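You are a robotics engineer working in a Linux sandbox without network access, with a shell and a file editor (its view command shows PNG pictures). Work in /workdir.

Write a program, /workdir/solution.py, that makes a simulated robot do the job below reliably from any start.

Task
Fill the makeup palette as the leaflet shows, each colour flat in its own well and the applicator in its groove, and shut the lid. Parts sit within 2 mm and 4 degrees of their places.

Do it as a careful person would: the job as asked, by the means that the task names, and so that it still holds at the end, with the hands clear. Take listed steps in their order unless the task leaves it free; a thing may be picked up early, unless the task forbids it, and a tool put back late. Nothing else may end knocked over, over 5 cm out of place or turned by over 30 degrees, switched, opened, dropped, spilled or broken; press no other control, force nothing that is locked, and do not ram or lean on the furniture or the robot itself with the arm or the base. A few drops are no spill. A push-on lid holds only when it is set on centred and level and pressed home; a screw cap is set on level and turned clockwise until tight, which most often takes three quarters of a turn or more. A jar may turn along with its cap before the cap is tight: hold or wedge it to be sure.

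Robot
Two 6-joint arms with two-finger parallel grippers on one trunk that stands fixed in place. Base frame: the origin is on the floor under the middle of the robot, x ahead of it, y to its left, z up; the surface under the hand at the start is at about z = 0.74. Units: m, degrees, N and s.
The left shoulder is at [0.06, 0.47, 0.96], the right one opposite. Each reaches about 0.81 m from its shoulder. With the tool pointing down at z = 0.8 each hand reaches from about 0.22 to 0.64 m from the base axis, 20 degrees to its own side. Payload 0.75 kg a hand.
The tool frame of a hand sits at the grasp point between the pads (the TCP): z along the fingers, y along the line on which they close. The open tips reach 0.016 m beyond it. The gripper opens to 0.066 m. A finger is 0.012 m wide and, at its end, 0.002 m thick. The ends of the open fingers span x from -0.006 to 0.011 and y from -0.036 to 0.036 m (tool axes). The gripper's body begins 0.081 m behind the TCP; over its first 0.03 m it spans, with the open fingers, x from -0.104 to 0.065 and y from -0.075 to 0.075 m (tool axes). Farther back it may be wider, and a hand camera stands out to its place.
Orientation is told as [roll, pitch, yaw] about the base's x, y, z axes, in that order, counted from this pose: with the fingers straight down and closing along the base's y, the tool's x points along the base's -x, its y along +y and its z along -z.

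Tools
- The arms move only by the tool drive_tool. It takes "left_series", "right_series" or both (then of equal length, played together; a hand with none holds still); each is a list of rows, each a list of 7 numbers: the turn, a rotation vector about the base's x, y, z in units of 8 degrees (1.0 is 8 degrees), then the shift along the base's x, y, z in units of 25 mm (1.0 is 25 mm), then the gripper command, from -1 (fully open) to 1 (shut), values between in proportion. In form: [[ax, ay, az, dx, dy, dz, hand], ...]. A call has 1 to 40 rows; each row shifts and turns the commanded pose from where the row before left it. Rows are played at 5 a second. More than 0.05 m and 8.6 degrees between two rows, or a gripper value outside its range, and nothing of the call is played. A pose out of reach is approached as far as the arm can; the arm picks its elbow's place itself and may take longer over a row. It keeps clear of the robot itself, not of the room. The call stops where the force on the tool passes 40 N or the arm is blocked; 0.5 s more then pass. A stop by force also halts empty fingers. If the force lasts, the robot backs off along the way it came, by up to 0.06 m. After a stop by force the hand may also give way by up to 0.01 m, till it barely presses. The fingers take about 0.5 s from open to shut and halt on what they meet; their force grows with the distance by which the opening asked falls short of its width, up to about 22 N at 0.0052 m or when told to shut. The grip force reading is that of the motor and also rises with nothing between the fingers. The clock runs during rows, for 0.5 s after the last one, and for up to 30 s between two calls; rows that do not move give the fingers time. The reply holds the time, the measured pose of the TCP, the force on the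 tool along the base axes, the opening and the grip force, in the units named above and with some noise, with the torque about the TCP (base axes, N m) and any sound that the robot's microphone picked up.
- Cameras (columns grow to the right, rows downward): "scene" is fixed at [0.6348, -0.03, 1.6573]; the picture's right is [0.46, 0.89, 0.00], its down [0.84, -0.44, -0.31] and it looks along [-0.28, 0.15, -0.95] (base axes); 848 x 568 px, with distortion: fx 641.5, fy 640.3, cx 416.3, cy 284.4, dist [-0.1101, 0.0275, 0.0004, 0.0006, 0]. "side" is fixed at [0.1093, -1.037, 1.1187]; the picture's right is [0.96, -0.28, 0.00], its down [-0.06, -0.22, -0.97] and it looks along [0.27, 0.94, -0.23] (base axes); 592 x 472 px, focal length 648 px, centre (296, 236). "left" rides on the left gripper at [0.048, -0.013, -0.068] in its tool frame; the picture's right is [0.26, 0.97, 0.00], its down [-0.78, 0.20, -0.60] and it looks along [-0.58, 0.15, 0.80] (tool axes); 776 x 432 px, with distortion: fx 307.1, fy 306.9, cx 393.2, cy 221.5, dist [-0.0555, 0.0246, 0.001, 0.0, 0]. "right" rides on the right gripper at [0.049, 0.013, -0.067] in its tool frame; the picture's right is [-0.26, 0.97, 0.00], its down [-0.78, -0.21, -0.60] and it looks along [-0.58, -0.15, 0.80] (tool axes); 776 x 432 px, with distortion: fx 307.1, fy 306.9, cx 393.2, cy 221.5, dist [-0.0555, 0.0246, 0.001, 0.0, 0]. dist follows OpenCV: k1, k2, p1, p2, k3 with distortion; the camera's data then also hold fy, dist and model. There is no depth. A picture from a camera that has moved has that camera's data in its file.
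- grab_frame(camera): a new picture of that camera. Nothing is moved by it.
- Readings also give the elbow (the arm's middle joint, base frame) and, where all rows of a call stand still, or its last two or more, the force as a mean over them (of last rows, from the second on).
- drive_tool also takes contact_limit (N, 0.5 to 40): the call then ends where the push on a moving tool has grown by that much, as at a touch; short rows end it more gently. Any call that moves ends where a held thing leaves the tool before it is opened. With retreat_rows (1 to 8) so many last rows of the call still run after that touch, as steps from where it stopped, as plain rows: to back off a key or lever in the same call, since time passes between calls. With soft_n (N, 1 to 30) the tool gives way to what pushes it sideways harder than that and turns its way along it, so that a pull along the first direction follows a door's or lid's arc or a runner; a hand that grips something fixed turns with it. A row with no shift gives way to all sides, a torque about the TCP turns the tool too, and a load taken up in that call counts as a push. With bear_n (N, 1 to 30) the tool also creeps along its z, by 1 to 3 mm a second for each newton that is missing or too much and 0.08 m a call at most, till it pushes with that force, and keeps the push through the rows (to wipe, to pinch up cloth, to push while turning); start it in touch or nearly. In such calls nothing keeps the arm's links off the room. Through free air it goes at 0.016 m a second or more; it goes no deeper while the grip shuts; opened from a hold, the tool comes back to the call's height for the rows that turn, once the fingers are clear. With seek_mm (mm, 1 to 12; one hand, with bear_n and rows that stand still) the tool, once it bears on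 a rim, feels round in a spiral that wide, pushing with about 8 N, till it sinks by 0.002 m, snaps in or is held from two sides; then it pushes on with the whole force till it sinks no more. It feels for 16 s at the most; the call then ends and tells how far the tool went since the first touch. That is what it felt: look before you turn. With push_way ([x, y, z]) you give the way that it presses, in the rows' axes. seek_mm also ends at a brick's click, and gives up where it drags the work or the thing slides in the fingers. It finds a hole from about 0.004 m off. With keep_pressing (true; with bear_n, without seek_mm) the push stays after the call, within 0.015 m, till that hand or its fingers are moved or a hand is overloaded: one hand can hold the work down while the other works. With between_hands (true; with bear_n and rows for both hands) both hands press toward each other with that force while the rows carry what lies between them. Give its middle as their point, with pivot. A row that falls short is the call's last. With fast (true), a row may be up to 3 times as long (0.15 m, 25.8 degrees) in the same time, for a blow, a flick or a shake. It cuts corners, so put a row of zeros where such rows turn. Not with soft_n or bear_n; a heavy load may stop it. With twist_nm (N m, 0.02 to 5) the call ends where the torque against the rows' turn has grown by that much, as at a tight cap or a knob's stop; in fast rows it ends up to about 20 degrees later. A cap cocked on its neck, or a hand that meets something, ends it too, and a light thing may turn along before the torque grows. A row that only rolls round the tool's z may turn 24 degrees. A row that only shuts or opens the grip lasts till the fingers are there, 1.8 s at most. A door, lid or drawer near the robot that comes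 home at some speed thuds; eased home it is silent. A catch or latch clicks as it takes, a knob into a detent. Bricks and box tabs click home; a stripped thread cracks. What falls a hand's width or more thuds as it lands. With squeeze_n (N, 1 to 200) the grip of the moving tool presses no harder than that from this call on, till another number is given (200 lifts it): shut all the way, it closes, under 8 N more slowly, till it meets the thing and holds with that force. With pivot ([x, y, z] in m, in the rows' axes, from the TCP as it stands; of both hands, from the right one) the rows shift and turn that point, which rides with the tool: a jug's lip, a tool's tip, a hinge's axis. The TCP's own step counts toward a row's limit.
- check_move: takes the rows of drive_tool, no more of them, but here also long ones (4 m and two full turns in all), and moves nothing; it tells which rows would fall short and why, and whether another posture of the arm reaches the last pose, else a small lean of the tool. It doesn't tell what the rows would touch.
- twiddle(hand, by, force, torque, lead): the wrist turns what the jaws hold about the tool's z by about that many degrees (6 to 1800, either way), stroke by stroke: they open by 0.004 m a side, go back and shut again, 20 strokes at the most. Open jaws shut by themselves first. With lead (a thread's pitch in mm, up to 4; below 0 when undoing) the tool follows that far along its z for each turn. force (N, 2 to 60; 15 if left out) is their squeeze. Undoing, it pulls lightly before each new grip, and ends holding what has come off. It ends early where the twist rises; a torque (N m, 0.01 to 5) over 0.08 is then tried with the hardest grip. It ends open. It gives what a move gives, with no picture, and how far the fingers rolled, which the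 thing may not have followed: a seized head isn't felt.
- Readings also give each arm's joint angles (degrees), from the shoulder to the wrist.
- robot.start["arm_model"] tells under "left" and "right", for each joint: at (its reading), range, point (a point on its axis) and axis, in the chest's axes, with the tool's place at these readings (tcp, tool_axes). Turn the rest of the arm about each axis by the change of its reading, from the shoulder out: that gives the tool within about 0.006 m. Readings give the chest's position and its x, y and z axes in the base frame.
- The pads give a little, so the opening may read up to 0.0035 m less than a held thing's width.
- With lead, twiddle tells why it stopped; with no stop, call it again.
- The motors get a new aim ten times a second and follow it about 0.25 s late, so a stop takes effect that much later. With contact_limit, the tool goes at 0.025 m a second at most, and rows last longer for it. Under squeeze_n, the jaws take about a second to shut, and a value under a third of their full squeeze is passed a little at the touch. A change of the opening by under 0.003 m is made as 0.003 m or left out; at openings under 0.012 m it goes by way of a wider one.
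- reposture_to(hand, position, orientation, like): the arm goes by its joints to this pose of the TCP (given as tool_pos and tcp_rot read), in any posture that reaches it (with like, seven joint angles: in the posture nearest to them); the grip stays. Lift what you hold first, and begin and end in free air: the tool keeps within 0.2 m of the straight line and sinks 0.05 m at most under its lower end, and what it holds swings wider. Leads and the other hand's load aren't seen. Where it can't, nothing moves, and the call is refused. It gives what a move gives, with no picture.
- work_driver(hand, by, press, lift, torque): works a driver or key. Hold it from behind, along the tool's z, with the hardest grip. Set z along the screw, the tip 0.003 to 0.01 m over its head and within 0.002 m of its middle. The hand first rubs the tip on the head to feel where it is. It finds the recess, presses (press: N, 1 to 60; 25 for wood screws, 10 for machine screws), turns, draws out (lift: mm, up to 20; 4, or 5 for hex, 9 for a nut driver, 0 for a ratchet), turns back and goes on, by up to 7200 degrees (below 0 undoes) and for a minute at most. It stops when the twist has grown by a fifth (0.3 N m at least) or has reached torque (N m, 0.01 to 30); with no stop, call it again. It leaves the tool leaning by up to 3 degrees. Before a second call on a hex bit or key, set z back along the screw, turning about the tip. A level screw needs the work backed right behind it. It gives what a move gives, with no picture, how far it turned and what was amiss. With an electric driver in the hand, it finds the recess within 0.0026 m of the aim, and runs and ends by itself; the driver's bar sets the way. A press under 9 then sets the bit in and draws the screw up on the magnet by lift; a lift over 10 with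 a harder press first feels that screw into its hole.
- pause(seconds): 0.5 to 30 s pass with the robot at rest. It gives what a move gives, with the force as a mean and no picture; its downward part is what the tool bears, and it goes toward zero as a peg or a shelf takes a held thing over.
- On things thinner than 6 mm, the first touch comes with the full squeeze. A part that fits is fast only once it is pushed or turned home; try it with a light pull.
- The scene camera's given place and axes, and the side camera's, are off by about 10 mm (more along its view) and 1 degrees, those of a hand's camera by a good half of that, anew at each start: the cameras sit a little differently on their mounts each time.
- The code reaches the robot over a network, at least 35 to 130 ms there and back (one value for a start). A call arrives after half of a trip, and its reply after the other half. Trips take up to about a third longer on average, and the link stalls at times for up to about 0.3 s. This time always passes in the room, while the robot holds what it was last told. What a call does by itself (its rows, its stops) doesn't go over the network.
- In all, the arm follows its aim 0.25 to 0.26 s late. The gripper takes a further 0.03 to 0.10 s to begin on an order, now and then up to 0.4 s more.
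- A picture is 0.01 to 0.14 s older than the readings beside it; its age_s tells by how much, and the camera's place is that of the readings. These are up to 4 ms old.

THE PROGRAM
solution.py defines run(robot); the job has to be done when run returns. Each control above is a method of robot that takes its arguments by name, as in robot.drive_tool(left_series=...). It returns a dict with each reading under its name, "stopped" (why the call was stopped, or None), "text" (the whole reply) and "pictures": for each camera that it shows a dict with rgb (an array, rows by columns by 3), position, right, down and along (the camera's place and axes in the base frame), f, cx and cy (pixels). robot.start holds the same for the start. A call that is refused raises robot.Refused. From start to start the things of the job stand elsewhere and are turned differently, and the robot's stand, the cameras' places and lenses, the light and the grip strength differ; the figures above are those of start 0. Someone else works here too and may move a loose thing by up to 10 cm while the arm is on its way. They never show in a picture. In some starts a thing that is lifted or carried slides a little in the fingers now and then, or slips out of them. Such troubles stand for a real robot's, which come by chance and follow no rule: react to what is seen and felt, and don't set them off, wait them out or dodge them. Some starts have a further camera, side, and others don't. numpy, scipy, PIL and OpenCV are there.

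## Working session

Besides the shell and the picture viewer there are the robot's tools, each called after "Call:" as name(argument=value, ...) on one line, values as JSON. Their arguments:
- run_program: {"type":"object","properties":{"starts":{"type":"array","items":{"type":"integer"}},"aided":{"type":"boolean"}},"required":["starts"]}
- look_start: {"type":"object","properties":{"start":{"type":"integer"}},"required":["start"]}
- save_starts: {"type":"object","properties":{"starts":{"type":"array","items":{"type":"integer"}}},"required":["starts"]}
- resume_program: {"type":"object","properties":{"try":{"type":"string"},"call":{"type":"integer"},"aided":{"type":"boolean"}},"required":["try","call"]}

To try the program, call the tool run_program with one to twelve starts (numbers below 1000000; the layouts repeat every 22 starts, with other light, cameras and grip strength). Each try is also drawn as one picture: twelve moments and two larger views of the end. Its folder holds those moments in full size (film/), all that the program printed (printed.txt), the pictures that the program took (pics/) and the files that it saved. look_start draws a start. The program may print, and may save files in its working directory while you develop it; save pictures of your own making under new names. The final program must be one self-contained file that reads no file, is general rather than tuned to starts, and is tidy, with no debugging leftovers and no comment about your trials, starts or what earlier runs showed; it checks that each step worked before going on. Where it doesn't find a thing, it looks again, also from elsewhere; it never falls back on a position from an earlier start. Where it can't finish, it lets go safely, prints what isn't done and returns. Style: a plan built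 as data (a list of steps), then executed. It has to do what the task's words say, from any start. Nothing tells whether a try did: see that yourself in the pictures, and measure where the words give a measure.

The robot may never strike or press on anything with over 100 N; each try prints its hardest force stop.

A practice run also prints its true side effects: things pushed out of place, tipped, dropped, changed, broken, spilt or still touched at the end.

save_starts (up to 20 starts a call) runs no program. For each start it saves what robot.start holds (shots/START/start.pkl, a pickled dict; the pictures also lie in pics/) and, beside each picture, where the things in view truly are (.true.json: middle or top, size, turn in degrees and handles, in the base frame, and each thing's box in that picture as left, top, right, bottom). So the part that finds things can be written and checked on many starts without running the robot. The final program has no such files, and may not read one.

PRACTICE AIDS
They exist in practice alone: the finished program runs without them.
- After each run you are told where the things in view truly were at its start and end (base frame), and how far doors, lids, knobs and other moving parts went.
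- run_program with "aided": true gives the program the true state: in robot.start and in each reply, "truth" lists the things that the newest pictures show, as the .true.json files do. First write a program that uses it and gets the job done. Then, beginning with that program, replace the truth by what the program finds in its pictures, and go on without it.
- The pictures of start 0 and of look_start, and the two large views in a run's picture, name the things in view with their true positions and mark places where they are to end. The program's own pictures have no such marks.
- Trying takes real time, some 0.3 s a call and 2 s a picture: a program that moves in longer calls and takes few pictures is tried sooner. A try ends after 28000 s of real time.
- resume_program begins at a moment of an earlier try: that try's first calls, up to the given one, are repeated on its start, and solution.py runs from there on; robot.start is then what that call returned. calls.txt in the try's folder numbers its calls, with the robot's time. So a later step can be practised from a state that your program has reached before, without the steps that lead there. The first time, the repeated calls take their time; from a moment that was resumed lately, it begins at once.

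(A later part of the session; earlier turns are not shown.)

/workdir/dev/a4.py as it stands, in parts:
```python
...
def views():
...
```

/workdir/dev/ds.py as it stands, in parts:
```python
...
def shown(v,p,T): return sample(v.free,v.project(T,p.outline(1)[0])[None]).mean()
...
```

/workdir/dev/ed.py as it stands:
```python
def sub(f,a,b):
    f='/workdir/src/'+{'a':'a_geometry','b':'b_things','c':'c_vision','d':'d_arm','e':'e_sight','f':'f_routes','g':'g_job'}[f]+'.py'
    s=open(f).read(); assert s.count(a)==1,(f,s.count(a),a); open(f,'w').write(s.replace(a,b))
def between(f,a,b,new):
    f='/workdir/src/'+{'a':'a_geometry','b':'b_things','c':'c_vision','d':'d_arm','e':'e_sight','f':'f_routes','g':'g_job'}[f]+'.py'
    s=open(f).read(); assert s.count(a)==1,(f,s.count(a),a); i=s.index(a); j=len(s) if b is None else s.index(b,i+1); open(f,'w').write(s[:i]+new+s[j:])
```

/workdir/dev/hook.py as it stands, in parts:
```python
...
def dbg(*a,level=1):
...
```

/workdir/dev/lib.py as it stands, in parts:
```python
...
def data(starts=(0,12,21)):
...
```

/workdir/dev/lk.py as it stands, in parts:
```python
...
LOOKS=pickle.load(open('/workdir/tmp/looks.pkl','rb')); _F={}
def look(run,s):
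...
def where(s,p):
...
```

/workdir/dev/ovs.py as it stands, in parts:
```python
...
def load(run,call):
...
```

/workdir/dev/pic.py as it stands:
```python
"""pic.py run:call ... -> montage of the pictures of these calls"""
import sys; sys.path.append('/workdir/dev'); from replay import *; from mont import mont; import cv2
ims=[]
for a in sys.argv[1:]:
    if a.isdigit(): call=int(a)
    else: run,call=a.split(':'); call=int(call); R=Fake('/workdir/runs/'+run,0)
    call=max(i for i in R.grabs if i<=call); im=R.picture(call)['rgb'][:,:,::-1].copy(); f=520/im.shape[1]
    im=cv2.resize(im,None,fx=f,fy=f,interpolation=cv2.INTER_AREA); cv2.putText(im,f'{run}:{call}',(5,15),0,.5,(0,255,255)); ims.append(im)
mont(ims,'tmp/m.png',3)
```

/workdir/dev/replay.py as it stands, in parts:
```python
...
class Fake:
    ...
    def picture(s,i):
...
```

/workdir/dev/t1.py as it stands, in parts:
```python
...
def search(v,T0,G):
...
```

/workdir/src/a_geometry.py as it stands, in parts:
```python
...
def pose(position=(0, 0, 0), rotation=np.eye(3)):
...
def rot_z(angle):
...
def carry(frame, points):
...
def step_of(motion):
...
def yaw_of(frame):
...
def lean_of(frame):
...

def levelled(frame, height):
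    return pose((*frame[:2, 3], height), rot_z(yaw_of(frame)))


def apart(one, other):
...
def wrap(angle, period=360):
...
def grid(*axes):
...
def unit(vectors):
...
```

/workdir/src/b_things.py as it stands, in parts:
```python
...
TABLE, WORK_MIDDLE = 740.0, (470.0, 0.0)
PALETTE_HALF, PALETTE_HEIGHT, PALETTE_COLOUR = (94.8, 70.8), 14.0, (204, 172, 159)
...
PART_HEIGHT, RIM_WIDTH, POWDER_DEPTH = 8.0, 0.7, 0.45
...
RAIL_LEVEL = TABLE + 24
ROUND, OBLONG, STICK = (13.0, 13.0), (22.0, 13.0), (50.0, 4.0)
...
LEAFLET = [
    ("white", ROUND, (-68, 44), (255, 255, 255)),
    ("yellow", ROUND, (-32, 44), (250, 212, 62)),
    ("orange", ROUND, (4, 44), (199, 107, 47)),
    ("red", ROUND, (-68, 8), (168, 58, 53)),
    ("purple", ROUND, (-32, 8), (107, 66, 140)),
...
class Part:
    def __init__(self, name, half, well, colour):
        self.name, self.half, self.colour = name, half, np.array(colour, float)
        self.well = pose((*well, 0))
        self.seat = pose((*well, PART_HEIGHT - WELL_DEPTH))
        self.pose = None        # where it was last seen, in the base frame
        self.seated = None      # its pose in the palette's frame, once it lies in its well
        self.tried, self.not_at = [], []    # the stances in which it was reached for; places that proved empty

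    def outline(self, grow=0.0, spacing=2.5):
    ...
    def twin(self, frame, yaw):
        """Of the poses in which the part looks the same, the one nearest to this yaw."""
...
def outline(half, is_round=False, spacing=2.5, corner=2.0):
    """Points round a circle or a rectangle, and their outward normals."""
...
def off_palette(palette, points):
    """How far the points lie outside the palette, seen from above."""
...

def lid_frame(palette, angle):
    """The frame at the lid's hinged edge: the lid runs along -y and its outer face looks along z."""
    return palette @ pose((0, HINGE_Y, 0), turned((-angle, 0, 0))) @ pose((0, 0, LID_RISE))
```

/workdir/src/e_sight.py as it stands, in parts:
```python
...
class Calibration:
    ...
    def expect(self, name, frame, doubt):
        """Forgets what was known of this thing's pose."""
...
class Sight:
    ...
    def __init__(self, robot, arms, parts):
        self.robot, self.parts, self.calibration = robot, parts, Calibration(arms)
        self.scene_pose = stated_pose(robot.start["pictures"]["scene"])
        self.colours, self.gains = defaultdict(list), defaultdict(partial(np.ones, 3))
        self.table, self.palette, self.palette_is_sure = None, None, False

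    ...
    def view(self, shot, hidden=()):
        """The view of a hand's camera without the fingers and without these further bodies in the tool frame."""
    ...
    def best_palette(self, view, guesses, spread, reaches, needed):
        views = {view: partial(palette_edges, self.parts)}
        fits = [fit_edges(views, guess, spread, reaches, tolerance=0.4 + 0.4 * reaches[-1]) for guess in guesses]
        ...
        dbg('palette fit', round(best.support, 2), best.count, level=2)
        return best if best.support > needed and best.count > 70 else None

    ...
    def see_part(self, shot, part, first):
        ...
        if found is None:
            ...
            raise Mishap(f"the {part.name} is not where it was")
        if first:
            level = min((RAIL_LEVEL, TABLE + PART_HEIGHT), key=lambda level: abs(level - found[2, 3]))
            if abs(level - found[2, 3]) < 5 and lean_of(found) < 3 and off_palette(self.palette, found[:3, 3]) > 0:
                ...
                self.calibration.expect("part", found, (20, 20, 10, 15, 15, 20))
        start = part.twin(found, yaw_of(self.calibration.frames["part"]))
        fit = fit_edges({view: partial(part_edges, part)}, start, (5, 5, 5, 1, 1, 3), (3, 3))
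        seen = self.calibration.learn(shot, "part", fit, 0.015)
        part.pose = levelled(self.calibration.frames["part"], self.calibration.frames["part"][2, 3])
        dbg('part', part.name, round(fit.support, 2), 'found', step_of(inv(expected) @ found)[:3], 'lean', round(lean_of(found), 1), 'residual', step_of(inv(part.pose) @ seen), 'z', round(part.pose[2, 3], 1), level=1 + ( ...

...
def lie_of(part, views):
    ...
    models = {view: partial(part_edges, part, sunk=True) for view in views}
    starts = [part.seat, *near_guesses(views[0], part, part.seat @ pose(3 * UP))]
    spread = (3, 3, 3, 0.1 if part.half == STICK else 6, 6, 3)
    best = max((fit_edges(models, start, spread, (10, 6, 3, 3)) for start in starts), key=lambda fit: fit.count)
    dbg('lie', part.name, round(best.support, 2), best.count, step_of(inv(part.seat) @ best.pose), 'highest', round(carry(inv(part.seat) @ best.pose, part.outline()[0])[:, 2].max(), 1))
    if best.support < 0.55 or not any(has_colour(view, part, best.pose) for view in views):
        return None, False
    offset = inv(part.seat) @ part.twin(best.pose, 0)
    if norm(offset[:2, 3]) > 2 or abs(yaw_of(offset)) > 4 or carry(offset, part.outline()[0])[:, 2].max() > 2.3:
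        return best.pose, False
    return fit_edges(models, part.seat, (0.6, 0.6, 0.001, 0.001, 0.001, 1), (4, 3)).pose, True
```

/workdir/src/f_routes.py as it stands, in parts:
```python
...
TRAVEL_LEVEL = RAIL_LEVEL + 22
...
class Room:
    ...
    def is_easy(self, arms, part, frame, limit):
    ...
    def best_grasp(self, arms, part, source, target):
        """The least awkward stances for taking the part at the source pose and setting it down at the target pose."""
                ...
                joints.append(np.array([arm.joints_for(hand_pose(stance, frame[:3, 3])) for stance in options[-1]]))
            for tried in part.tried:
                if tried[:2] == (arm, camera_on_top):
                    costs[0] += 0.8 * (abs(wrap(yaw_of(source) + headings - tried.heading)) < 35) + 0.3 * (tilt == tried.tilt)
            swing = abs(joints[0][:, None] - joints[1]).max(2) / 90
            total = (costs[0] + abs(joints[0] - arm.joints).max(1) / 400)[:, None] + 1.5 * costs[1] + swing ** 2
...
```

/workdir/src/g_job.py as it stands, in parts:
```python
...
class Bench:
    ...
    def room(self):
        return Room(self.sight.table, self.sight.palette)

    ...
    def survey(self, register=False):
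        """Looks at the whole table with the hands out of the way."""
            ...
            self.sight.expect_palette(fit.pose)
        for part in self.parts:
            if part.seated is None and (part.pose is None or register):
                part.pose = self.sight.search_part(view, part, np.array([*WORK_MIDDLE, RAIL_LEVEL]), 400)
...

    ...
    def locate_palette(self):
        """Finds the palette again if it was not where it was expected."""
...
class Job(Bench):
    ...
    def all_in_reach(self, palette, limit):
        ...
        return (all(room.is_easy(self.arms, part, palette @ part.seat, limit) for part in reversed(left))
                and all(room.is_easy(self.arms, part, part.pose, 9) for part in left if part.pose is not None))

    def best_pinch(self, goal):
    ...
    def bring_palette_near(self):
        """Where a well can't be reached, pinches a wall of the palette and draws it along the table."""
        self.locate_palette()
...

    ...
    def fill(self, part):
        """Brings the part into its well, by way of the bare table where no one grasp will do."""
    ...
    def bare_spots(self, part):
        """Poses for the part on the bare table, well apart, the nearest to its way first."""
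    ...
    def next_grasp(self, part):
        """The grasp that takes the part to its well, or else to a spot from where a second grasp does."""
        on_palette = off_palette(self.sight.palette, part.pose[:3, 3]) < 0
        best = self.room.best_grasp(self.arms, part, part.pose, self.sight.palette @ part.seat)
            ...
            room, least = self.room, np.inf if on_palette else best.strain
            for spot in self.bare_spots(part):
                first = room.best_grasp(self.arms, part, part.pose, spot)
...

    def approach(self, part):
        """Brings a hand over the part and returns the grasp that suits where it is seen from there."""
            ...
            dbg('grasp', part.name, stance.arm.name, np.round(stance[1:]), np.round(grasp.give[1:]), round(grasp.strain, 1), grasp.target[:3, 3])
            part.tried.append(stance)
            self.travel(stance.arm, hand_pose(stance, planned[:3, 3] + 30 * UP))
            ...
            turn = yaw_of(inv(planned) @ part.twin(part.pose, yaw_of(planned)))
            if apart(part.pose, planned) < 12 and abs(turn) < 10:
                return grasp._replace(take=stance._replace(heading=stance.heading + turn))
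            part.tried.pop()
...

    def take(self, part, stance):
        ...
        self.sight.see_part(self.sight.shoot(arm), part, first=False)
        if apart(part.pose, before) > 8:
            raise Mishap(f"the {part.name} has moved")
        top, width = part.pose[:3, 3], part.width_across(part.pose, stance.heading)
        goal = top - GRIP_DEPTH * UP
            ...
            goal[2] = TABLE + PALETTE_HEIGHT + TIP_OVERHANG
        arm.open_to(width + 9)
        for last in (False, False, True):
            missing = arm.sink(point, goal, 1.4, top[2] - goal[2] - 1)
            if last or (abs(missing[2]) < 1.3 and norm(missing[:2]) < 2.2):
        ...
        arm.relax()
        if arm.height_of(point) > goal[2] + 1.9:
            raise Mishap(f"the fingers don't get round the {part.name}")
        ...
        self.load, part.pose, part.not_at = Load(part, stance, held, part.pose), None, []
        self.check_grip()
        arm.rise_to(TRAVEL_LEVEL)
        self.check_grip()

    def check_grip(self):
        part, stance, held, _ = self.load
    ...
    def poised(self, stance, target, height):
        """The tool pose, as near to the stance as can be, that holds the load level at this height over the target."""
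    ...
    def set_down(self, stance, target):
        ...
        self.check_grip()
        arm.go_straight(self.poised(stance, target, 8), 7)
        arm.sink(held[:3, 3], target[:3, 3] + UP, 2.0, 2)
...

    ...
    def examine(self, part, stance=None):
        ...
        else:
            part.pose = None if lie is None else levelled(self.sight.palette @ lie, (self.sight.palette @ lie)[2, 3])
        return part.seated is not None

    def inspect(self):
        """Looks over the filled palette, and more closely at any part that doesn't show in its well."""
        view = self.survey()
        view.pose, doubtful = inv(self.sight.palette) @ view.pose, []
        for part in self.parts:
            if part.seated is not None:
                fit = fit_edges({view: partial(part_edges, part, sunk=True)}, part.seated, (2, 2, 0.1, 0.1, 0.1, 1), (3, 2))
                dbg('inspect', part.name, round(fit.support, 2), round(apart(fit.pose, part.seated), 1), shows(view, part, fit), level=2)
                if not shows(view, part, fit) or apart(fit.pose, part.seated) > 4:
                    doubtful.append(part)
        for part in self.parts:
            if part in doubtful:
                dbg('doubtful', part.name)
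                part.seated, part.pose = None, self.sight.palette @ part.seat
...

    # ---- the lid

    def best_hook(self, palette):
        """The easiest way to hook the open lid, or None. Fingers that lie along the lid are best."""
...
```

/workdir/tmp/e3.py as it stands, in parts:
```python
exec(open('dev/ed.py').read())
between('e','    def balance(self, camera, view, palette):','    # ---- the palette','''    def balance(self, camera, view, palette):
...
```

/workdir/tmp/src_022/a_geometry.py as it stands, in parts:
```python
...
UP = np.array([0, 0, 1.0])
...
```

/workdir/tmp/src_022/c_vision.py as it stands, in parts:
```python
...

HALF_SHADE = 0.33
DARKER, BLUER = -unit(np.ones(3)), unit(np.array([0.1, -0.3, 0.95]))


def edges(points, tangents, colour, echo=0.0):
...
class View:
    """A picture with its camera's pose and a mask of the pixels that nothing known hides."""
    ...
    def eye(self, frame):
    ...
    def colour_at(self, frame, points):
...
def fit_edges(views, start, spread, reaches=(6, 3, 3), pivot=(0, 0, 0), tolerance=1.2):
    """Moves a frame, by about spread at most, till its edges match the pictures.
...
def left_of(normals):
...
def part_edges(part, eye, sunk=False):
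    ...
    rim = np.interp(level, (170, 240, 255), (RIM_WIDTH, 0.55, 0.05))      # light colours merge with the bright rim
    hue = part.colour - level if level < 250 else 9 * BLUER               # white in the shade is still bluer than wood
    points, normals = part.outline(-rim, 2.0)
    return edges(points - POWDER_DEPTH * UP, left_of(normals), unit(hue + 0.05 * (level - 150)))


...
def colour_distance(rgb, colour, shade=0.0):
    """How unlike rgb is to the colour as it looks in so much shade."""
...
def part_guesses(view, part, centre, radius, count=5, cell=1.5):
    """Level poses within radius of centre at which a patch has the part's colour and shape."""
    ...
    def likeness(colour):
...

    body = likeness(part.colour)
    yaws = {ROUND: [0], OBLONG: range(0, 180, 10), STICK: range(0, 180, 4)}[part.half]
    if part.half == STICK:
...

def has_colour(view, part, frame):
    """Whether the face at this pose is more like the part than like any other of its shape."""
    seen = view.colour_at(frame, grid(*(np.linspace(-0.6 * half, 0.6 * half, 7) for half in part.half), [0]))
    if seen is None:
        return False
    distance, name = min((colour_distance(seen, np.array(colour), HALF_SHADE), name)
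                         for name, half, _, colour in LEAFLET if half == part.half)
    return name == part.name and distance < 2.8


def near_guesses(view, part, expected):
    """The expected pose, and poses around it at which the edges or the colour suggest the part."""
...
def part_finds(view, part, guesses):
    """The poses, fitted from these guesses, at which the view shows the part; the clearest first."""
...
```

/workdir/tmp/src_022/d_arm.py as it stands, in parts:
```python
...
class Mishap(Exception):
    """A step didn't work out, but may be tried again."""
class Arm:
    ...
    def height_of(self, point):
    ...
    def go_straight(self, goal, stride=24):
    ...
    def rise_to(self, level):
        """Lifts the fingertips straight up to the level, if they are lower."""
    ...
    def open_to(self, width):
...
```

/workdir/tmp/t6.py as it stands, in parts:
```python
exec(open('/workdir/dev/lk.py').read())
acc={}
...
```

```bash
cd /workdir; cat > tmp/t7.py <<'E'
exec(open('/workdir/dev/lk.py').read())
p=PARTS[9]; data=[]
for run,L in LOOKS.items():
    for s in L:
        if p.name not in s['true']: continue
        T=s['true'][p.name][0]; w=where(s,p)
        if w in('lean','other') or norm((s['camera']-T)[:3,3])>330: continue
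        v=look(run,s)
        if shown(v,p,T)<0.6: continue
        data.append((run,s['call'],w,v,T))
print({w:sum(d[2]==w for d in data) for w in('rail','held','seat','table')})
def model(d,rim):
    pts,n=p.outline(-rim,2.0); e=edges(pts-POWDER_DEPTH*UP,left_of(n),unit(np.array(d,float))); return lambda eye:e
ref={}
for name,d,rim in [('now',(24,14,-26),.56),('bright',(1,1,1),.05),('green',(0,1,0),.3),('g-r',(-.2,1,.1),.3),('g-b',(0,1,-.3),.3),('g-b2',(.1,1,-.45),.4),('g-r-b',(-.3,1,-.3),.4)]:
    res={}
    for i,(run,c,w,v,T) in enumerate(data):
        f=fit_edges({v:model(d,rim)},T,(15,15,12,.3,.3,8),(10,6,3,3),tolerance=1)
        if name=='now': ref[i]=f.pose if w!='table' else T
        e=step_of(inv(ref[i])@f.pose); eye=v.eye(ref[i]); side=e[:2]-e[2]*eye[:2]/eye[2]
        res.setdefault(w,[]).append((f.support,e[2],norm(side),f.pose[2,3]-T[2,3]))
    print(f'{name:7}',*[f"| {w} sup {np.percentile(r[:,0],(10,50))} dz {np.percentile(r[:,3],(10,50,90)).round(1)} side {np.percentile(r[:,2],90):.1f}" for w,r in ((w,np.array(res[w])) for w in('rail','held','seat','table'))])
E
time python3 tmp/t7.py
```

```text
{'rail': 74, 'held': 33, 'seat': 255, 'table': 9}
now     | rail sup [1. 1.] dz [0.1 0.8 2.4] side 0.0 | held sup [0.95 1.  ] dz [-0.5  0.2  0.8] side 0.0 | seat sup [0.68 1.  ] dz [-1.1 -0.   1.1] side 0.0 | table sup [0.52 1.  ] dz [-0.9 -0.5 -0.1] side 1.8
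bright  | rail sup [1. 1.] dz [-4.3 -3.7 -2.7] side 0.3 | held sup [0.88 0.98] dz [-4.  -3.   0.5] side 1.0 | seat sup [0.75 0.95] dz [-6.7 -3.4 -1.1] side 1.0 | table sup [0.9 1. ] dz [-6.4 -4.1 -3.6] side 2.4
green   | rail sup [1. 1.] dz [-2.2 -1.8 -1. ] side 0.1 | held sup [0.87 1.  ] dz [-2.2 -1.2  1.9] side 1.1 | seat sup [0.79 0.97] dz [-3.7 -1.7  1.4] side 1.0 | table sup [0.93 1.  ] dz [-3.5 -2.2 -1.1] side 2.2
g-r     | rail sup [1. 1.] dz [-2.2 -1.8 -1. ] side 0.1 | held sup [0.89 1.  ] dz [-2.1 -1.3  1.9] side 1.1 | seat sup [0.75 0.95] dz [-3.8 -1.7  1. ] side 1.1 | table sup [0.93 1.  ] dz [-3.5 -2.2 -1.3] side 2.2
g-b     | rail sup [1. 1.] dz [-2.1 -1.7 -0.8] side 0.1 | held sup [0.87 1.  ] dz [-2.2 -1.5 -0.4] side 1.0 | seat sup [0.79 0.98] dz [-3.7 -1.7 -0.3] side 1.0 | table sup [0.92 1.  ] dz [-3.5 -2.2 -1.3] side 2.1
g-b2    | rail sup [1. 1.] dz [-1.3 -0.8  0. ] side 0.1 | held sup [0.87 1.  ] dz [-1.4 -0.8  0.1] side 0.5 | seat sup [0.77 0.98] dz [-2.8 -1.   0.4] side 1.0 | table sup [0.93 1.  ] dz [-2.4 -1.6 -0. ] side 2.0
g-r-b   | rail sup [1. 1.] dz [-1.4 -0.9 -0.1] side 0.1 | held sup [0.86 1.  ] dz [-1.3 -0.7  0.3] side 0.5 | seat sup [0.71 0.98] dz [-2.7 -1.1  0.3] side 1.3 | table sup [0.95 1.  ] dz [-2.4 -1.6 -0.6] side 2.1
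real	0m44.890s
user	0m41.980s
sys	0m2.907s
```

```bash
cd /workdir; sed -n '625,660p;810,925p' runs/022_start19/debug.txt | grep -v "sink" | cut -c1-170; sed -n '640,657p' runs/022_start19/debug.txt | cut -c1-100; python3 dev/pic.py 022_start19:519 022_start19:521 022_start19:542 022_start19:544 022_start19:538 022_start19:770
```

```text
[552] again [-0.64 -0.36 -6.  ]
[567] again [-0.63 -0.94 -5.62]
[575] MISHAP Mishap("the fingers don't get round the highlighter")
[576] grasp highlighter right [  1.  34. 359.] [ 1. 34.  4.] 4.8 [550.45 -15.68 756.78]
  [576] route -1.55 0.0 0.0 0.0 0.0
  [579] part highlighter 1.0 found [ 0.18 -0.89  0.28] lean 18.4 residual [-0.    0.    0.    0.63 18.41 -0.1 ] z 754.6
[738] again [-1.23 -0.46 -4.39]
[749] again [-1.02 -0.56 -4.6 ]
[763] MISHAP Mishap("the fingers don't get round the highlighter")
  [764] route -1.83 0.0 0.0 0.0 0.0
  [767] palette fit 0.19 115
  [767] palette fit 0.22 143
  [767] palette fit 0.96 463
[767] scene palette 0.96 [ 0.98  0.35  0.02 -0.29 -0.1   0.1 ]
[767] grasp highlighter right [ 1. 26. 90.] [  1.  26. 180.] 1.1 [ 370. -140.  748.]
  [767] route -1.15 0.0 0.0 0.0 0.0
  [771] part highlighter 0.98 found [-0.19 -0.33  1.53] lean 19.7 residual [ 0.   -0.    0.    0.54 19.8  -0.09] z 755.4
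  [773] part highlighter 0.82 found [-0.19 -0.26 -0.61] lean 18.4 residual [-0.11 -0.12 -0.33  1.12 18.62  0.01] z 755.2
[784] again [2.12 1.22 4.51]
[797] grip [ 0.45 -0.85  0.55] now [-2.04 -1.77 -1.66] width 24.7
  [798] route -0.98 0.0 0.0 0.0 0.0
  [808] press 1.89 [ 0.35  0.65  0.64 -0.03 -0.26  0.11]
  [809] press 1.79 [ 0.35  0.96 -0.3  -0.03 -0.25  0.12]
  [810] press 1.59 [ 0.35  1.19 -0.37 -0.03 -0.28  0.1 ]
  [811] press 1.48 [ 0.34  1.4  -0.41 -0.03 -0.33  0.07]
[813] set down [1.93 0.06 0.57]
[815] grasp highlighter right [  1.  34. 270.] [ 1. 34.  4.] 3.1 [550.45 -15.68 756.78]
  [815] route -2.11 0.0 0.0 0.0 0.0
[818] MISHAP Mishap('the highlighter is not where it was')
[819] grasp blusher right [  1.  34. 361.] [ 1. 34.  4.] 0.6 [514.54 -18.24 756.6 ]
  [819] route -2.43 0.0 0.0 0.0 0.0
[822] part blusher 1.0 found [-8.19  4.43  1.14] lean 0.0 residual [-0.01  0.06  1.05 -0.22  0.16 -0.01] z 764.0
  [824] part blusher 1.0 found [ 0.24 -0.1   0.56] lean 0.0 residual [ 0.09 -0.03  0.43  0.03 -0.03  0.01] z 764.1
[835] grip [ 0.03 -0.09 -0.  ] now [0.26 0.03 0.12] width 42.8
  [836] route -2.25 0.0 0.0 0.0 0.0
  [838] held [(1.0, 44, array([-0.01, -0.04,  0.1 ,  0.  , -0.03,  0.07])), (1.0, 44, array([-0.02, -0.04,  0.15,  0.34, -0.03,  0.06]))]
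  [838] palette fit 0.96 331
  [838] palette 0.96 331 [ 0.53 -0.32  0.66 -0.31 -0.06  0.07]
  [840] held [(1.0, 44, array([-0.07,  0.04,  0.21, -0.01,  0.02, -0.09])), (1.0, 44, array([-0.06,  0.05,  0.17, -0.34,  0.01, -0.05]))]
  [840] palette fit 0.95 332
  [840] palette 0.95 332 [ 0.15  0.14  0.06  0.01  0.02 -0.05]
  [559] sink [-0.76 -1.14 -6.04] [ 0.28  1.26 -0.7   0.28 -0.07  0.34]
  [560] sink [-0.86 -1.14 -5.94] [ 0.29  1.3   0.18  0.28 -0.07  0.35]
  [561] sink [-0.48 -1.02 -5.66] [ 0.23  1.39  0.23  0.49 -0.12  0.88]
  [562] sink [-0.47 -0.99 -5.64] [ 0.23  1.45  0.42  0.26 -0.24  1.02]
  [563] sink [-0.48 -1.13 -5.66] [ 0.23  1.56  0.36  0.49 -0.08  0.79]
  [564] sink [-0.72 -1.07 -5.61] [-0.22  1.61  0.34  0.93  0.    0.15]
  [565] sink [-0.73 -0.94 -5.62] [-0.24  1.67  0.53  0.9  -0.13  0.18]
  [566] sink [-0.63 -0.94 -5.62] [-0.25  1.71  0.6   0.91 -0.13  0.16]
  [567] sink [-0.63 -0.94 -5.62] [-0.25  1.7   0.7   0.91 -0.13  0.16]
[567] again [-0.63 -0.94 -5.62]
  [568] sink [ 1.2   0.84 -6.44] [-0.27 -0.88  0.5  -0.11 -0.24  0.35]
  [569] sink [ 0.61 -0.15 -6.64] [-0.27  0.62 -0.56  0.02  0.04  0.12]
  [570] sink [-0.5   1.25 -6.55] [-0.18  0.9  -0.84  0.08  0.17  0.04]
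  [571] sink [-1.12  0.68 -6.58] [ 0.25  0.94 -0.67  0.09 -0.06  0.08]
  [572] sink [-1.21  0.15 -6.57] [ 0.33  1.08 -0.66  0.06  0.02  0.11]
  [573] sink [-1.42 -0.08 -6.59] [ 0.42  1.18 -0.67  0.24  0.1   0.04]
  [574] sink [-1.23 -0.06 -6.39] [0.5  1.26 0.16 0.22 0.04 0.34]
[575] MISHAP Mishap("the fingers don't get round the highlighter")
```

View /workdir/tmp/m.png

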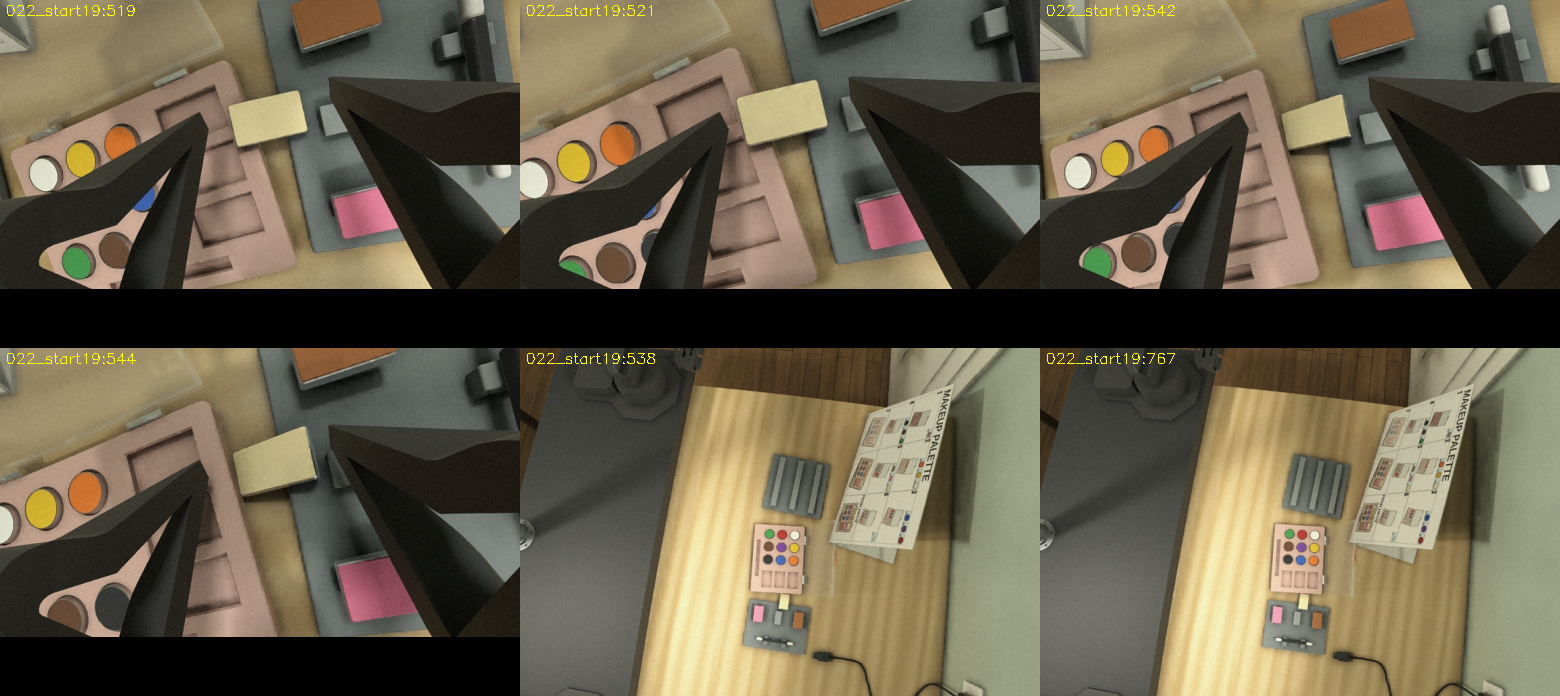

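```bash
cd /workdir; cat > tmp/e4.py <<'E'
exec(open('dev/ed.py').read())
# edges of pale parts
sub('c','''DARKER, BLUER = -unit(np.ones(3)), unit(np.array([0.1, -0.3, 0.95]))
''','''DARKER, BLUER = -unit(np.ones(3)), unit(np.array([0.1, -0.3, 0.95]))
PALE_STEPS = {"white": (6, 2.5, 14), "highlighter": (0, 10, -3)}      # steps of colour that hold against light wood, too
''')
sub('c','''    hue = part.colour - level if level < 250 else 9 * BLUER               # white in the shade is still bluer than wood
''','''    step = PALE_STEPS.get(part.name, part.colour - level + 0.05 * (level - 150))
''')
sub('c','unit(hue + 0.05 * (level - 150)))','unit(np.array(step)))')
sub('c','''    body = likeness(part.colour)
''','''    body = np.maximum(likeness(part.colour), likeness(np.minimum(1.25 * part.colour, 255)))      # as it is, or washed out
''')
between('c','def has_colour(view, part, frame):','def near_guesses(','''def has_colour(view, part, frame):
    """Whether the face at this pose is more like the part than like any other of its shape, or like the palette."""
    seen = view.colour_at(frame, grid(*(np.linspace(-0.6 * half, 0.6 * half, 7) for half in part.half), [0]))
    if seen is None:
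        return False
    rivals = np.array([PALETTE_COLOUR, *(colour for _, half, _, colour in LEAFLET if half == part.half)])
    return colour_distance(seen, part.colour, HALF_SHADE) < min(colour_distance(seen, rivals, HALF_SHADE).min() + 1e-6, 2.8)


''')
between('e','    starts = [part.seat, *near_guesses(views[0]','    offset = inv(part.seat)','''    starts = [part.seat, *near_guesses(views[0], part, part.seat @ pose(3 * UP))]
    spread = (3, 3, 3, 0.1 if part.half == STICK else 6, 6, 3)
    fits = [fit_edges(models, part.seat, spread, (3, 3))]
    fits += [fit_edges(models, start, spread, (10, 6, 3, 3)) for start in starts]
    best = max(fits, key=lambda fit: fit.count * (fit.pose[2, 3] > part.seat[2, 3] - 2))      # deeper lies only the empty well
    dbg('lie', part.name, round(best.support, 2), best.count, step_of(inv(part.seat) @ best.pose), 'highest', round(carry(inv(part.seat) @ best.pose, part.outline()[0])[:, 2].max(), 1))
    if best.support < 0.55 or best.pose[2, 3] < part.seat[2, 3] - 2 or not any(has_colour(view, part, best.pose) for view in views):
        return None, False
''')
E
python3 tmp/e4.py; cat > tmp/t8.py <<'E'
exec(open('/workdir/dev/lk.py').read())
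# colour test: misses on true parts, false alarms on empty wells
miss={}; fa={}
for run,L in LOOKS.items():
    for s in L[::2]:
        v=look(run,s)
        for p,seated in zip(PARTS,s['seated']):
            if p.name not in s['true']: continue
            T=s['true'][p.name][0]; w=where(s,p); seat=s['palette']@p.seat
            if w not in('lean','other') and norm((s['camera']-T)[:3,3])<260 and shown(v,p,T)>0.95:
                ok=has_colour(v,p,T); miss.setdefault(p.name,[]).append(ok)
                if not ok: print('miss',run,s['call'],p.name,w,v.colour_at(T,grid(*(np.linspace(-0.6*h,0.6*h,7) for h in p.half),[0])))
            if w=='rail' and norm((s['camera']-seat)[:3,3])<220 and shown(v,p,seat)>0.95 and s['width']>45: fa.setdefault(p.name,[]).append(has_colour(v,p,seat))
print({k:(len(x)-sum(x),len(x)) for k,x in miss.items()}); print({k:(sum(x),len(x)) for k,x in fa.items()})
run='022_start19'; p=PARTS[9]; R=Fake('runs/'+run,0); sp,sg,pal=pickle.load(open('tmp/sc19.pkl','rb'))
for c,v,cen,r in [(956,View(R.picture(956),sp,sg),(470,0),400)]+[(s['call'],v,v.pose[:2,3],220) for s in LOOKS[run] if s['call'] in(818,960,967,975) for v in [look(run,s)]]:
    g=part_guesses(v,p,np.r_[cen,764.],r); print(c,[x[:2,3].round() for x in g],[x[:3,3] for x in part_finds(v,p,g)])
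E
time python3 tmp/t8.py
```

```text
miss 016_start0 907 black seat [81.14 81.98 83.11]
miss 016_start0 1038 black seat [79.74 80.12 81.45]
miss 016_start0 1110 brown seat [122.37  89.45  69.51]
miss 016_start0 1131 brown seat [141.37 103.17  80.31]
miss 016_start0 1175 applicator table [82.83 79.19 80.22]
miss 016_start0 1211 applicator seat [71.54 57.07 49.78]
miss 016_start16 846 brown seat [132.17  95.17  74.02]
miss 016_start16 854 applicator seat [77.32 75.79 77.45]
miss 016_start16 859 applicator seat [85.56 83.39 85.71]
miss 022_start11 426 orange seat [227.34 155.9   76.53]
miss 022_start11 466 black seat [80.98 79.67 79.86]
miss 022_start11 502 brown seat [129.96  94.2   72.22]
miss 022_start11 579 applicator seat [78.15 75.7  76.17]
miss 022_start11 635 applicator seat [86.2  79.66 80.38]
miss 022_start11 705 applicator seat [82.15 75.68 75.2 ]
miss 022_start11 775 applicator seat [78.51 72.99 73.06]
miss 022_start11 845 applicator seat [80.98 75.17 75.7 ]
miss 022_start19 920 brown seat [121.38  89.03  69.8 ]
miss 022_start20 771 brown seat [131.29  94.35  72.51]
miss 022_start3 615 applicator seat [88.26 83.66 85.13]
miss 022_start3 620 applicator seat [78.99 75.39 76.7 ]
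miss 022_start9 678 brown seat [136.97  99.71  78.02]
miss 022_start9 742 brown seat [130.9   95.14  74.55]
miss 022_start9 817 brown seat [128.81  93.52  73.19]
miss 022_start9 938 brown seat [122.55  88.66  69.04]
miss 022_start9 1005 brown seat [118.71  86.96  68.3 ]
miss 022_start9 1021 brown seat [123.48  89.32  69.56]
{'white': (0, 238), 'purple': (0, 272), 'black': (3, 222), 'yellow': (0, 226), 'orange': (1, 252), 'bronzer': (0, 86), 'red': (0, 221), 'blue': (0, 243), 'brown': (12, 190), 'green': (0, 159), 'highlighter': (0, 95), 'blusher': (0, 107), 'applicator': (11, 52)}
{'red': (0, 19), 'green': (0, 58), 'brown': (0, 86), 'purple': (0, 35), 'black': (0, 78), 'blue': (0, 50), 'applicator': (0, 24), 'highlighter': (4, 44), 'blusher': (0, 73), 'bronzer': (0, 83), 'white': (0, 3), 'yellow': (0, 4), 'orange': (0, 11)}
956 [array([ 372., -138.]), array([542., 118.]), array([ 384., -138.]), array([ 360., -138.]), array([536., 103.])] [array([ 372.65, -139.77,  764.  ])]
818 [array([ 264., -154.]), array([ 367., -142.]), array([ 279., -160.]), array([ 316., -169.]), array([321., -52.])] []
960 [array([ 374., -130.]), array([ 269., -100.]), array([271., -71.]), array([271., -83.]), array([ 269., -112.])] [array([ 369.36, -139.22,  750.62])]
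967 [array([ 374., -144.]), array([ 562., -218.]), array([ 362., -144.]), array([ 385., -138.]), array([ 385., -150.])] [array([ 369.32, -140.6 ,  746.69]), array([ 369.32, -140.6 ,  746.67])]
975 [array([ 375., -153.]), array([ 384., -162.]), array([ 264., -176.]), array([ 359., -153.]), array([ 261., -225.])] [array([ 370.4 , -141.15,  748.22])]
real	0m25.686s
user	0m23.931s
sys	0m1.357s
```

```bash
cd /workdir; cat > tmp/e5.py <<'E'
exec(open('dev/ed.py').read())
sub('c','HALF_SHADE = 0.33','HALF_SHADE = 0.15')
between('c','def has_colour(view, part, frame):','def near_guesses(','''def has_colour(view, part, frame):
    """Whether the face at this pose is more like the part than like any other of its shape, or a pale one's empty well."""
    seen = view.colour_at(frame, grid(*(np.linspace(-0.6 * half, 0.6 * half, 7) for half in part.half), [0]))
    if seen is None:
        return False
    rivals = [colour for name, half, _, colour in LEAFLET if half == part.half and name != part.name]
    rivals += [PALETTE_COLOUR] * (part.name in PALE_STEPS)
    own, *others = colour_distance(seen, np.array([part.colour, *rivals]), HALF_SHADE)
    return own < min([2.8, *others])


''')
E
python3 tmp/e5.py; python3 tmp/t8.py | head -8;  cat > tmp/t9.py <<'E'
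exec(open('/workdir/dev/lk.py').read())
run='022_start19'; p=PARTS[9]; s=[s for s in LOOKS[run] if s['call']==818][0]; v=look(run,s); T=s['true'][p.name][0]
for g in near_guesses(v,p,T):
    for lean in (.3,10):
        f=fit_edges({v:partial(part_edges,p)},g,(15,15,12,lean,lean,8),(10,6,3,3),tolerance=1); print(round(f.support,2),f.count,step_of(inv(T)@f.pose),has_colour(v,p,f.pose))
E
python3 tmp/t9.py
```

```text
miss 022_start3 52 white rail [158.87 155.94 142.33]
{'white': (1, 238), 'purple': (0, 272), 'black': (0, 222), 'yellow': (0, 226), 'orange': (0, 252), 'bronzer': (0, 86), 'red': (0, 221), 'blue': (0, 243), 'brown': (0, 190), 'green': (0, 159), 'highlighter': (0, 95), 'blusher': (0, 107), 'applicator': (0, 52)}
{'red': (0, 19), 'green': (0, 58), 'brown': (7, 86), 'purple': (0, 35), 'black': (0, 78), 'blue': (0, 50), 'applicator': (1, 24), 'highlighter': (1, 44), 'blusher': (0, 73), 'bronzer': (2, 83), 'white': (0, 3), 'yellow': (0, 4), 'orange': (0, 11)}
956 [array([ 372., -138.]), array([542., 118.]), array([ 384., -138.]), array([ 360., -138.]), array([536., 103.])] [array([ 372.65, -139.77,  764.  ])]
818 [array([ 264., -154.]), array([ 367., -142.]), array([ 279., -160.]), array([ 316., -169.]), array([321., -52.])] []
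960 [array([ 374., -130.]), array([ 269., -100.]), array([271., -71.]), array([271., -83.]), array([ 269., -112.])] [array([ 369.36, -139.22,  750.62])]
967 [array([ 374., -144.]), array([ 562., -218.]), array([ 362., -144.]), array([ 385., -138.]), array([ 385., -150.])] [array([ 369.32, -140.6 ,  746.69]), array([ 369.32, -140.6 ,  746.67])]
975 [array([ 375., -153.]), array([ 384., -162.]), array([ 264., -176.]), array([ 359., -153.]), array([ 261., -225.])] [array([ 370.4 , -141.15,  748.22])]
0.98 65 [ 0.13  0.53  0.22  0.04 -0.04  0.07] True
1.0 66 [ 0.05  0.47  0.37  2.63 -0.81  0.18] True
0.98 65 [ 0.13  0.53  0.22  0.04 -0.04  0.07] True
1.0 66 [ 0.05  0.47  0.37  2.63 -0.81  0.18] True
0.55 36 [ 7.5   0.42 -0.95  0.   -0.    0.26] True
0.55 36 [ 7.5   0.41 -0.93  0.12 -0.09  0.27] True
0.36 24 [ 9.46 -8.48 -0.76  0.01 -0.01 90.19] True
0.44 29 [ 17.4   -8.16 -18.23  25.36  23.51  87.94] True
```

```bash
cd /workdir; cat > tmp/e6.py <<'E'
exec(open('dev/ed.py').read())
between('c','def has_colour(view, part, frame):','def near_guesses(','''def has_colour(view, part, frame, *unlike):
    """Whether the face at this pose is more like the part than like any other of its shape, or like these colours."""
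    seen = view.colour_at(frame, grid(*(np.linspace(-0.6 * half, 0.6 * half, 7) for half in part.half), [0]))
    if seen is None:
        return False
    rivals = [colour for name, half, _, colour in LEAFLET if half == part.half and name != part.name]
    own, *others = colour_distance(seen, np.array([part.colour, *rivals, *unlike]), HALF_SHADE)
    return own < min([2.8, *others])


''')
# inspect
between('g','    def inspect(self):','    # ---- the lid','''    def inspect(self):
        """Looks over the filled palette, and more closely at any part that doesn't show in its well."""
        self.locate_palette()
        view = self.survey()
        fit = self.sight.best_palette(view, [self.sight.palette], (10, 10, 1, 0.2, 0.2, 5), (6, 4, 3, 2), 0.7)
        for part in self.parts:
            if part.seated is not None and not (fit and has_colour(view, part, fit.pose @ part.seated, PALETTE_COLOUR)):
                dbg('doubtful', part.name)
                part.seated, part.pose = None, self.sight.palette @ part.seat
        for part in sorted(self.parts, key=lambda part: part.not_found):
            self.fill(part)

''')
sub('g','''        for part in sorted(self.parts, key=lambda part: part.not_found):
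''','''        for part in self.parts:
''')
# few edges in sight
sub('e','''        return best if best.support > needed and best.count > 70 else None''','''        return best if best.support > needed and best.count > (40 if best.support > 0.9 else 70) else None''')
# leaning parts
sub('b','''        self.tried, self.not_at = [], []    # the stances in which it was reached for; places that proved empty
''','''        self.tried = []         # the grasps with which it was reached for
        self.missed = []        # the headings at which the fingers got no hold of it
        self.not_at = []        # places that proved empty
''')
sub('a','''def levelled(frame, height):''','''def slope_across(frame, heading):
    """How steeply the frame's top slopes along the line on which fingers with this heading close."""
    return abs(np.degrees(np.arcsin(frame[:3, 2] @ rot_z(heading)[:, 1])))


def levelled(frame, height):''')
sub('b','''def lid_frame(palette, angle):''','''def usual_level(palette, frame):
    """The height of a part that lies flat on its rails or on the bare table, or None if it lies otherwise."""
    level = min((RAIL_LEVEL, TABLE + PART_HEIGHT), key=lambda level: abs(level - frame[2, 3]))
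    return level if abs(level - frame[2, 3]) < 3.5 and lean_of(frame) < 4 and off_palette(palette, frame[:3, 3]) > 0 else None


def lid_frame(palette, angle):''')
between('e','''        if first:
            level = min(''','''        start = part.twin(found''','''        level = usual_level(self.sight.palette, found)
        if level is None and (first or lean_of(inv(expected) @ found) > 6):
            self.calibration.expect("part", found, (20, 20, 10, 15, 15, 20))
        elif first:
            self.calibration.expect("part", levelled(found, level), (20, 20, 0.4, 0.3, 0.3, 20))
'''.replace('self.sight.palette','self.palette'))
sub('e','''        part.pose = levelled(self.calibration.frames["part"], self.calibration.frames["part"][2, 3])
''','''        part.pose = self.calibration.frames["part"]
''')
between('f','''            for tried in part.tried:''','''            swing = abs(''','''            costs[0] += [(slope_across(source, stance.heading) / 5) ** 2 for stance in options[0]]
            for missed in part.missed:
                costs[0] += 5 * np.exp(-(wrap(yaw_of(source) + headings - missed, 180) / 40) ** 2)
            for tried in part.tried:
                for cost, frame, stance in zip(costs, (source, target), (tried.take, tried.give)):
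                    if stance[:2] == (arm, camera_on_top):
                        cost += 0.4 * (abs(wrap(yaw_of(frame) + headings - stance.heading)) < 35) + 0.15 * (tilt == stance.tilt)
''')
between('g','''        on_palette = off_palette(self.sight.palette, part.pose[:3, 3]) < 0''','''            for spot in self.bare_spots(part):''','''        askew = usual_level(self.sight.palette, part.pose) is None
        best = self.room.best_grasp(self.arms, part, part.pose, self.sight.palette @ part.seat)
        if askew or best.strain > 6:
            self.survey()
            room, least = self.room, np.inf if askew else best.strain
''')
sub('g','"""The grasp that takes the part to its well, or else to a spot from where a second grasp does."""','"""The grasp that takes the part to its well. One that lies askew or awkwardly goes to a bare spot first."""')
sub('g','part.tried.append(stance)','part.tried.append(grasp)')
sub('g','''            if apart(part.pose, planned) < 12 and abs(turn) < 10:
''','''            if self.lies_as(part, planned, stance, 12) and abs(turn) < 10:
''')
sub('g','''    def approach(self, part):''','''    def lies_as(self, part, planned, stance, shift):
        """Whether the part is near enough to the planned pose for the grasp that was chosen."""
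        was_flat, is_flat = (usual_level(self.sight.palette, frame) is not None for frame in (planned, part.pose))
        steeper = slope_across(part.pose, stance.heading) - slope_across(planned, stance.heading)
        return apart(part.pose, planned) < shift and is_flat >= was_flat and steeper < 8

    def approach(self, part):''')
sub('g','''        if apart(part.pose, before) > 8:
            raise Mishap(f"the {part.name} has moved")
''','''        if not self.lies_as(part, before, stance, 8):
            raise Mishap(f"the {part.name} doesn't lie as it seemed to")
''')
sub('g','''        arm.open_to(width + 9)
''','''        arm.open_to(width + 9)
        part.missed.append(stance.heading)
''')
sub('g','if arm.height_of(point) > goal[2] + 1.9:','if arm.height_of(point) > max(goal[2] + 1.9, top[2] - 1.2):')
sub('g','''        self.check_grip()
        arm.rise_to(TRAVEL_LEVEL)
        self.check_grip()
''','''        self.check_grip()
        part.missed = []
        arm.rise_to(TRAVEL_LEVEL)
        self.check_grip()
''')
sub('g','arm.go_straight(self.poised(stance, target, 8), 7)','arm.go_straight(self.poised(stance, target, 14), 7)')
sub('g','''            part.pose = None if lie is None else levelled(self.sight.palette @ lie, (self.sight.palette @ lie)[2, 3])''','''            part.pose = None if lie is None else self.sight.palette @ lie''')
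# lid within reach
sub('g','''                and all(room.is_easy(self.arms, part, part.pose, 9) for part in left if part.pose is not None))''','''                and all(room.is_easy(self.arms, part, part.pose, 9) for part in left if part.pose is not None)
                and self.best_hook(pose((len(left), 0, 0)) @ palette) is not None)       # each part may push it a little''')
sub('g','"""Where a well can\'t be reached,','"""Where a well or the lid can\'t be reached,')
E
python3 tmp/e6.py; grep -n "tried" src/*.py; python3 - <<'E'
import re,glob,numpy as np
np.set_printoptions(suppress=True,precision=1)
acc={}
for f in glob.glob('/workdir/runs/022*/debug.txt')+glob.glob('/workdir/runs/016*/debug.txt'):
    prev=None
    for l in open(f):
        m=re.search(r'\] part (\w+) (\S+) found \[(.*?)\] lean (\S+) residual \[(.*?)\] z (\S+)',l)
        if m:
            first=prev!=m[1]; prev=m[1] if first else None
            d=[float(x) for x in m[3].split()]
            if abs(float(m[6])-764)<1.2 or abs(d[2])<7: acc.setdefault((m[1],first),[]).append((d[2],float(m[4])))
        elif 'MISHAP' in l or '] grasp' in l: prev=None
for k,v in acc.items(): v=np.array(v); print(k,len(v),np.sort(v[:,0])[[0,1,len(v)//2,-2,-1]],np.sort(v[:,1])[-3:])
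E
```

```text
src/b_things.py:41:        self.tried = []         # the grasps with which it was reached for
src/d_arm.py:17:    """A step didn't work out, but may be tried again."""
src/f_routes.py:122:            for tried in part.tried:
src/f_routes.py:123:                for cost, frame, stance in zip(costs, (source, target), (tried.take, tried.give)):
src/g_job.py:232:            part.tried = []
src/g_job.py:277:            part.tried.append(grasp)
src/g_job.py:284:            part.tried.pop()
('white', True) 21 [-2.6 -2.1 -1.5  0.1  0.4] [0. 0. 0.]
('white', False) 26 [-1.2 -1.2  0.3  0.8  1.1] [0.1 0.1 7.3]
('yellow', True) 17 [0.2 0.3 0.8 1.5 1.7] [0.  0.  0.4]
('yellow', False) 16 [-0.1  0.1  0.5  0.9  0.9] [0. 0. 0.]
('orange', True) 29 [-1.6 -1.2  0.   0.8  1. ] [0. 0. 0.]
('orange', False) 28 [-1.1 -0.7  0.2  0.5  0.6] [0.  0.  0.1]
('red', True) 17 [-0.5 -0.4  0.3  0.6  0.7] [0. 0. 0.]
('red', False) 16 [-0.7 -0.6  0.   0.6  0.7] [0. 0. 0.]
('purple', True) 19 [-1.3 -1.2 -0.7 -0.2  1.3] [0. 0. 0.]
('purple', False) 18 [-1.2 -1.  -0.3  0.4  0.8] [0.  0.  0.1]
('blue', True) 24 [-2.  -1.5 -0.2  2.2  2.5] [0. 0. 0.]
('blue', False) 23 [-0.9 -0.9  0.   1.6  1.7] [0. 0. 0.]
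('green', True) 25 [-3.8 -1.2 -0.1  0.7  1. ] [0.  0.1 0.1]
('green', False) 24 [-0.6 -0.5  0.1  0.6  3.3] [ 0.   0.1 12.3]
('brown', True) 19 [-1.6 -1.4 -0.7  0.3  0.7] [0. 0. 0.]
('brown', False) 18 [-0.9 -0.8 -0.   0.4  0.6] [0.  0.  0.1]
('black', True) 27 [-4.4 -3.2 -0.9  0.3  1. ] [0.  0.  0.1]
('black', False) 28 [-0.9 -0.7  0.1  0.8  0.8] [0.  0.  0.1]
('highlighter', True) 24 [-4.5 -0.8  0.6  1.3  1.5] [18.4 18.6 19.7]
('highlighter', False) 25 [-4.7 -0.9  0.   0.7  0.7] [17.8 18.  18.4]
('blusher', True) 21 [-2.9 -0.1  1.2  1.9  2.2] [ 0.1  0.1 33.7]
('blusher', False) 23 [-1.2 -1.   0.7  1.1  1.5] [ 0.2 11.6 32.4]
('bronzer', True) 16 [0.5 0.8 1.2 1.6 1.7] [0. 0. 0.]
('bronzer', False) 16 [-0.1  0.5  0.8  1.2  1.5] [0. 0. 0.]
('applicator', True) 22 [-1.1 -0.8 -0.1  0.3  0.4] [0.1 0.1 0.1]
('applicator', False) 22 [-0.9 -0.6 -0.1  0.3  0.3] [0.1 0.1 0.1]
```

```bash
cd /workdir; grep -H -E "part (black|green|blusher) .*found \[.* -(3\.[0-9]+|4\.[0-9]+|2\.9[0-9]*) *\]|part (white|green|blusher) .* lean (7\.3|12\.3|11\.6)" runs/022*/debug.txt runs/016*/debug.txt | cut -c1-200; cat dev/m3.py
```

```text
runs/022_start10/debug.txt:  [430] part white 0.98 found [ 0.04  0.57 -0.14] lean 7.3 residual [ 0.12  0.33 -0.05 -4.57  5.83 -0.55] z 747.9
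runs/022_start14/debug.txt:  [565] part blusher 1.0 found [ 2.9  -1.26 -2.91] lean 33.7 residual [  0.     0.    -0.    -1.7  -33.79  -0.52] z 761.0
runs/022_start18/debug.txt:  [482] part blusher 1.0 found [-0.14  0.23 -1.02] lean 11.6 residual [-0.05  0.09 -0.33  0.   11.57 -0.06] z 752.8
runs/022_start20/debug.txt:  [785] part black 1.0 found [-0.05  1.96 -4.4 ] lean 0.0 residual [ 0.   -0.    0.    0.04  0.02 -0.  ] z 756.4
runs/022_start9/debug.txt:  [458] part green 1.0 found [ 1.22 -0.63 -3.81] lean 0.1 residual [-0.    0.    0.02  0.17 -0.67  0.  ] z 756.2
runs/022_start9/debug.txt:  [460] part green 1.0 found [-0.07  0.3   3.32] lean 12.3 residual [ -0.02   0.17   1.67   6.04 -10.96   5.12] z 757.8
runs/022_start9/debug.txt:  [1209] part black 1.0 found [ 1.67  2.09 -3.17] lean 0.0 residual [-0.    0.   -0.   -0.02  0.1   0.  ] z 776.6
import pickle,sys,numpy as np
L=pickle.load(open(f'/workdir/runs/{sys.argv[1]}/log.pkl','rb')); last=None
for i in range(int(sys.argv[3]),min(len(L),int(sys.argv[4]))):
    n,k,d=L[i]; T=[t for t in d.get('truth') or [] if t['name'].startswith(sys.argv[2])]
    now=T and (T[0]['centre'],T[0].get('yaw'),T[0].get('tilt'))
    if now and now!=last: print(i,n,*now); last=now
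```

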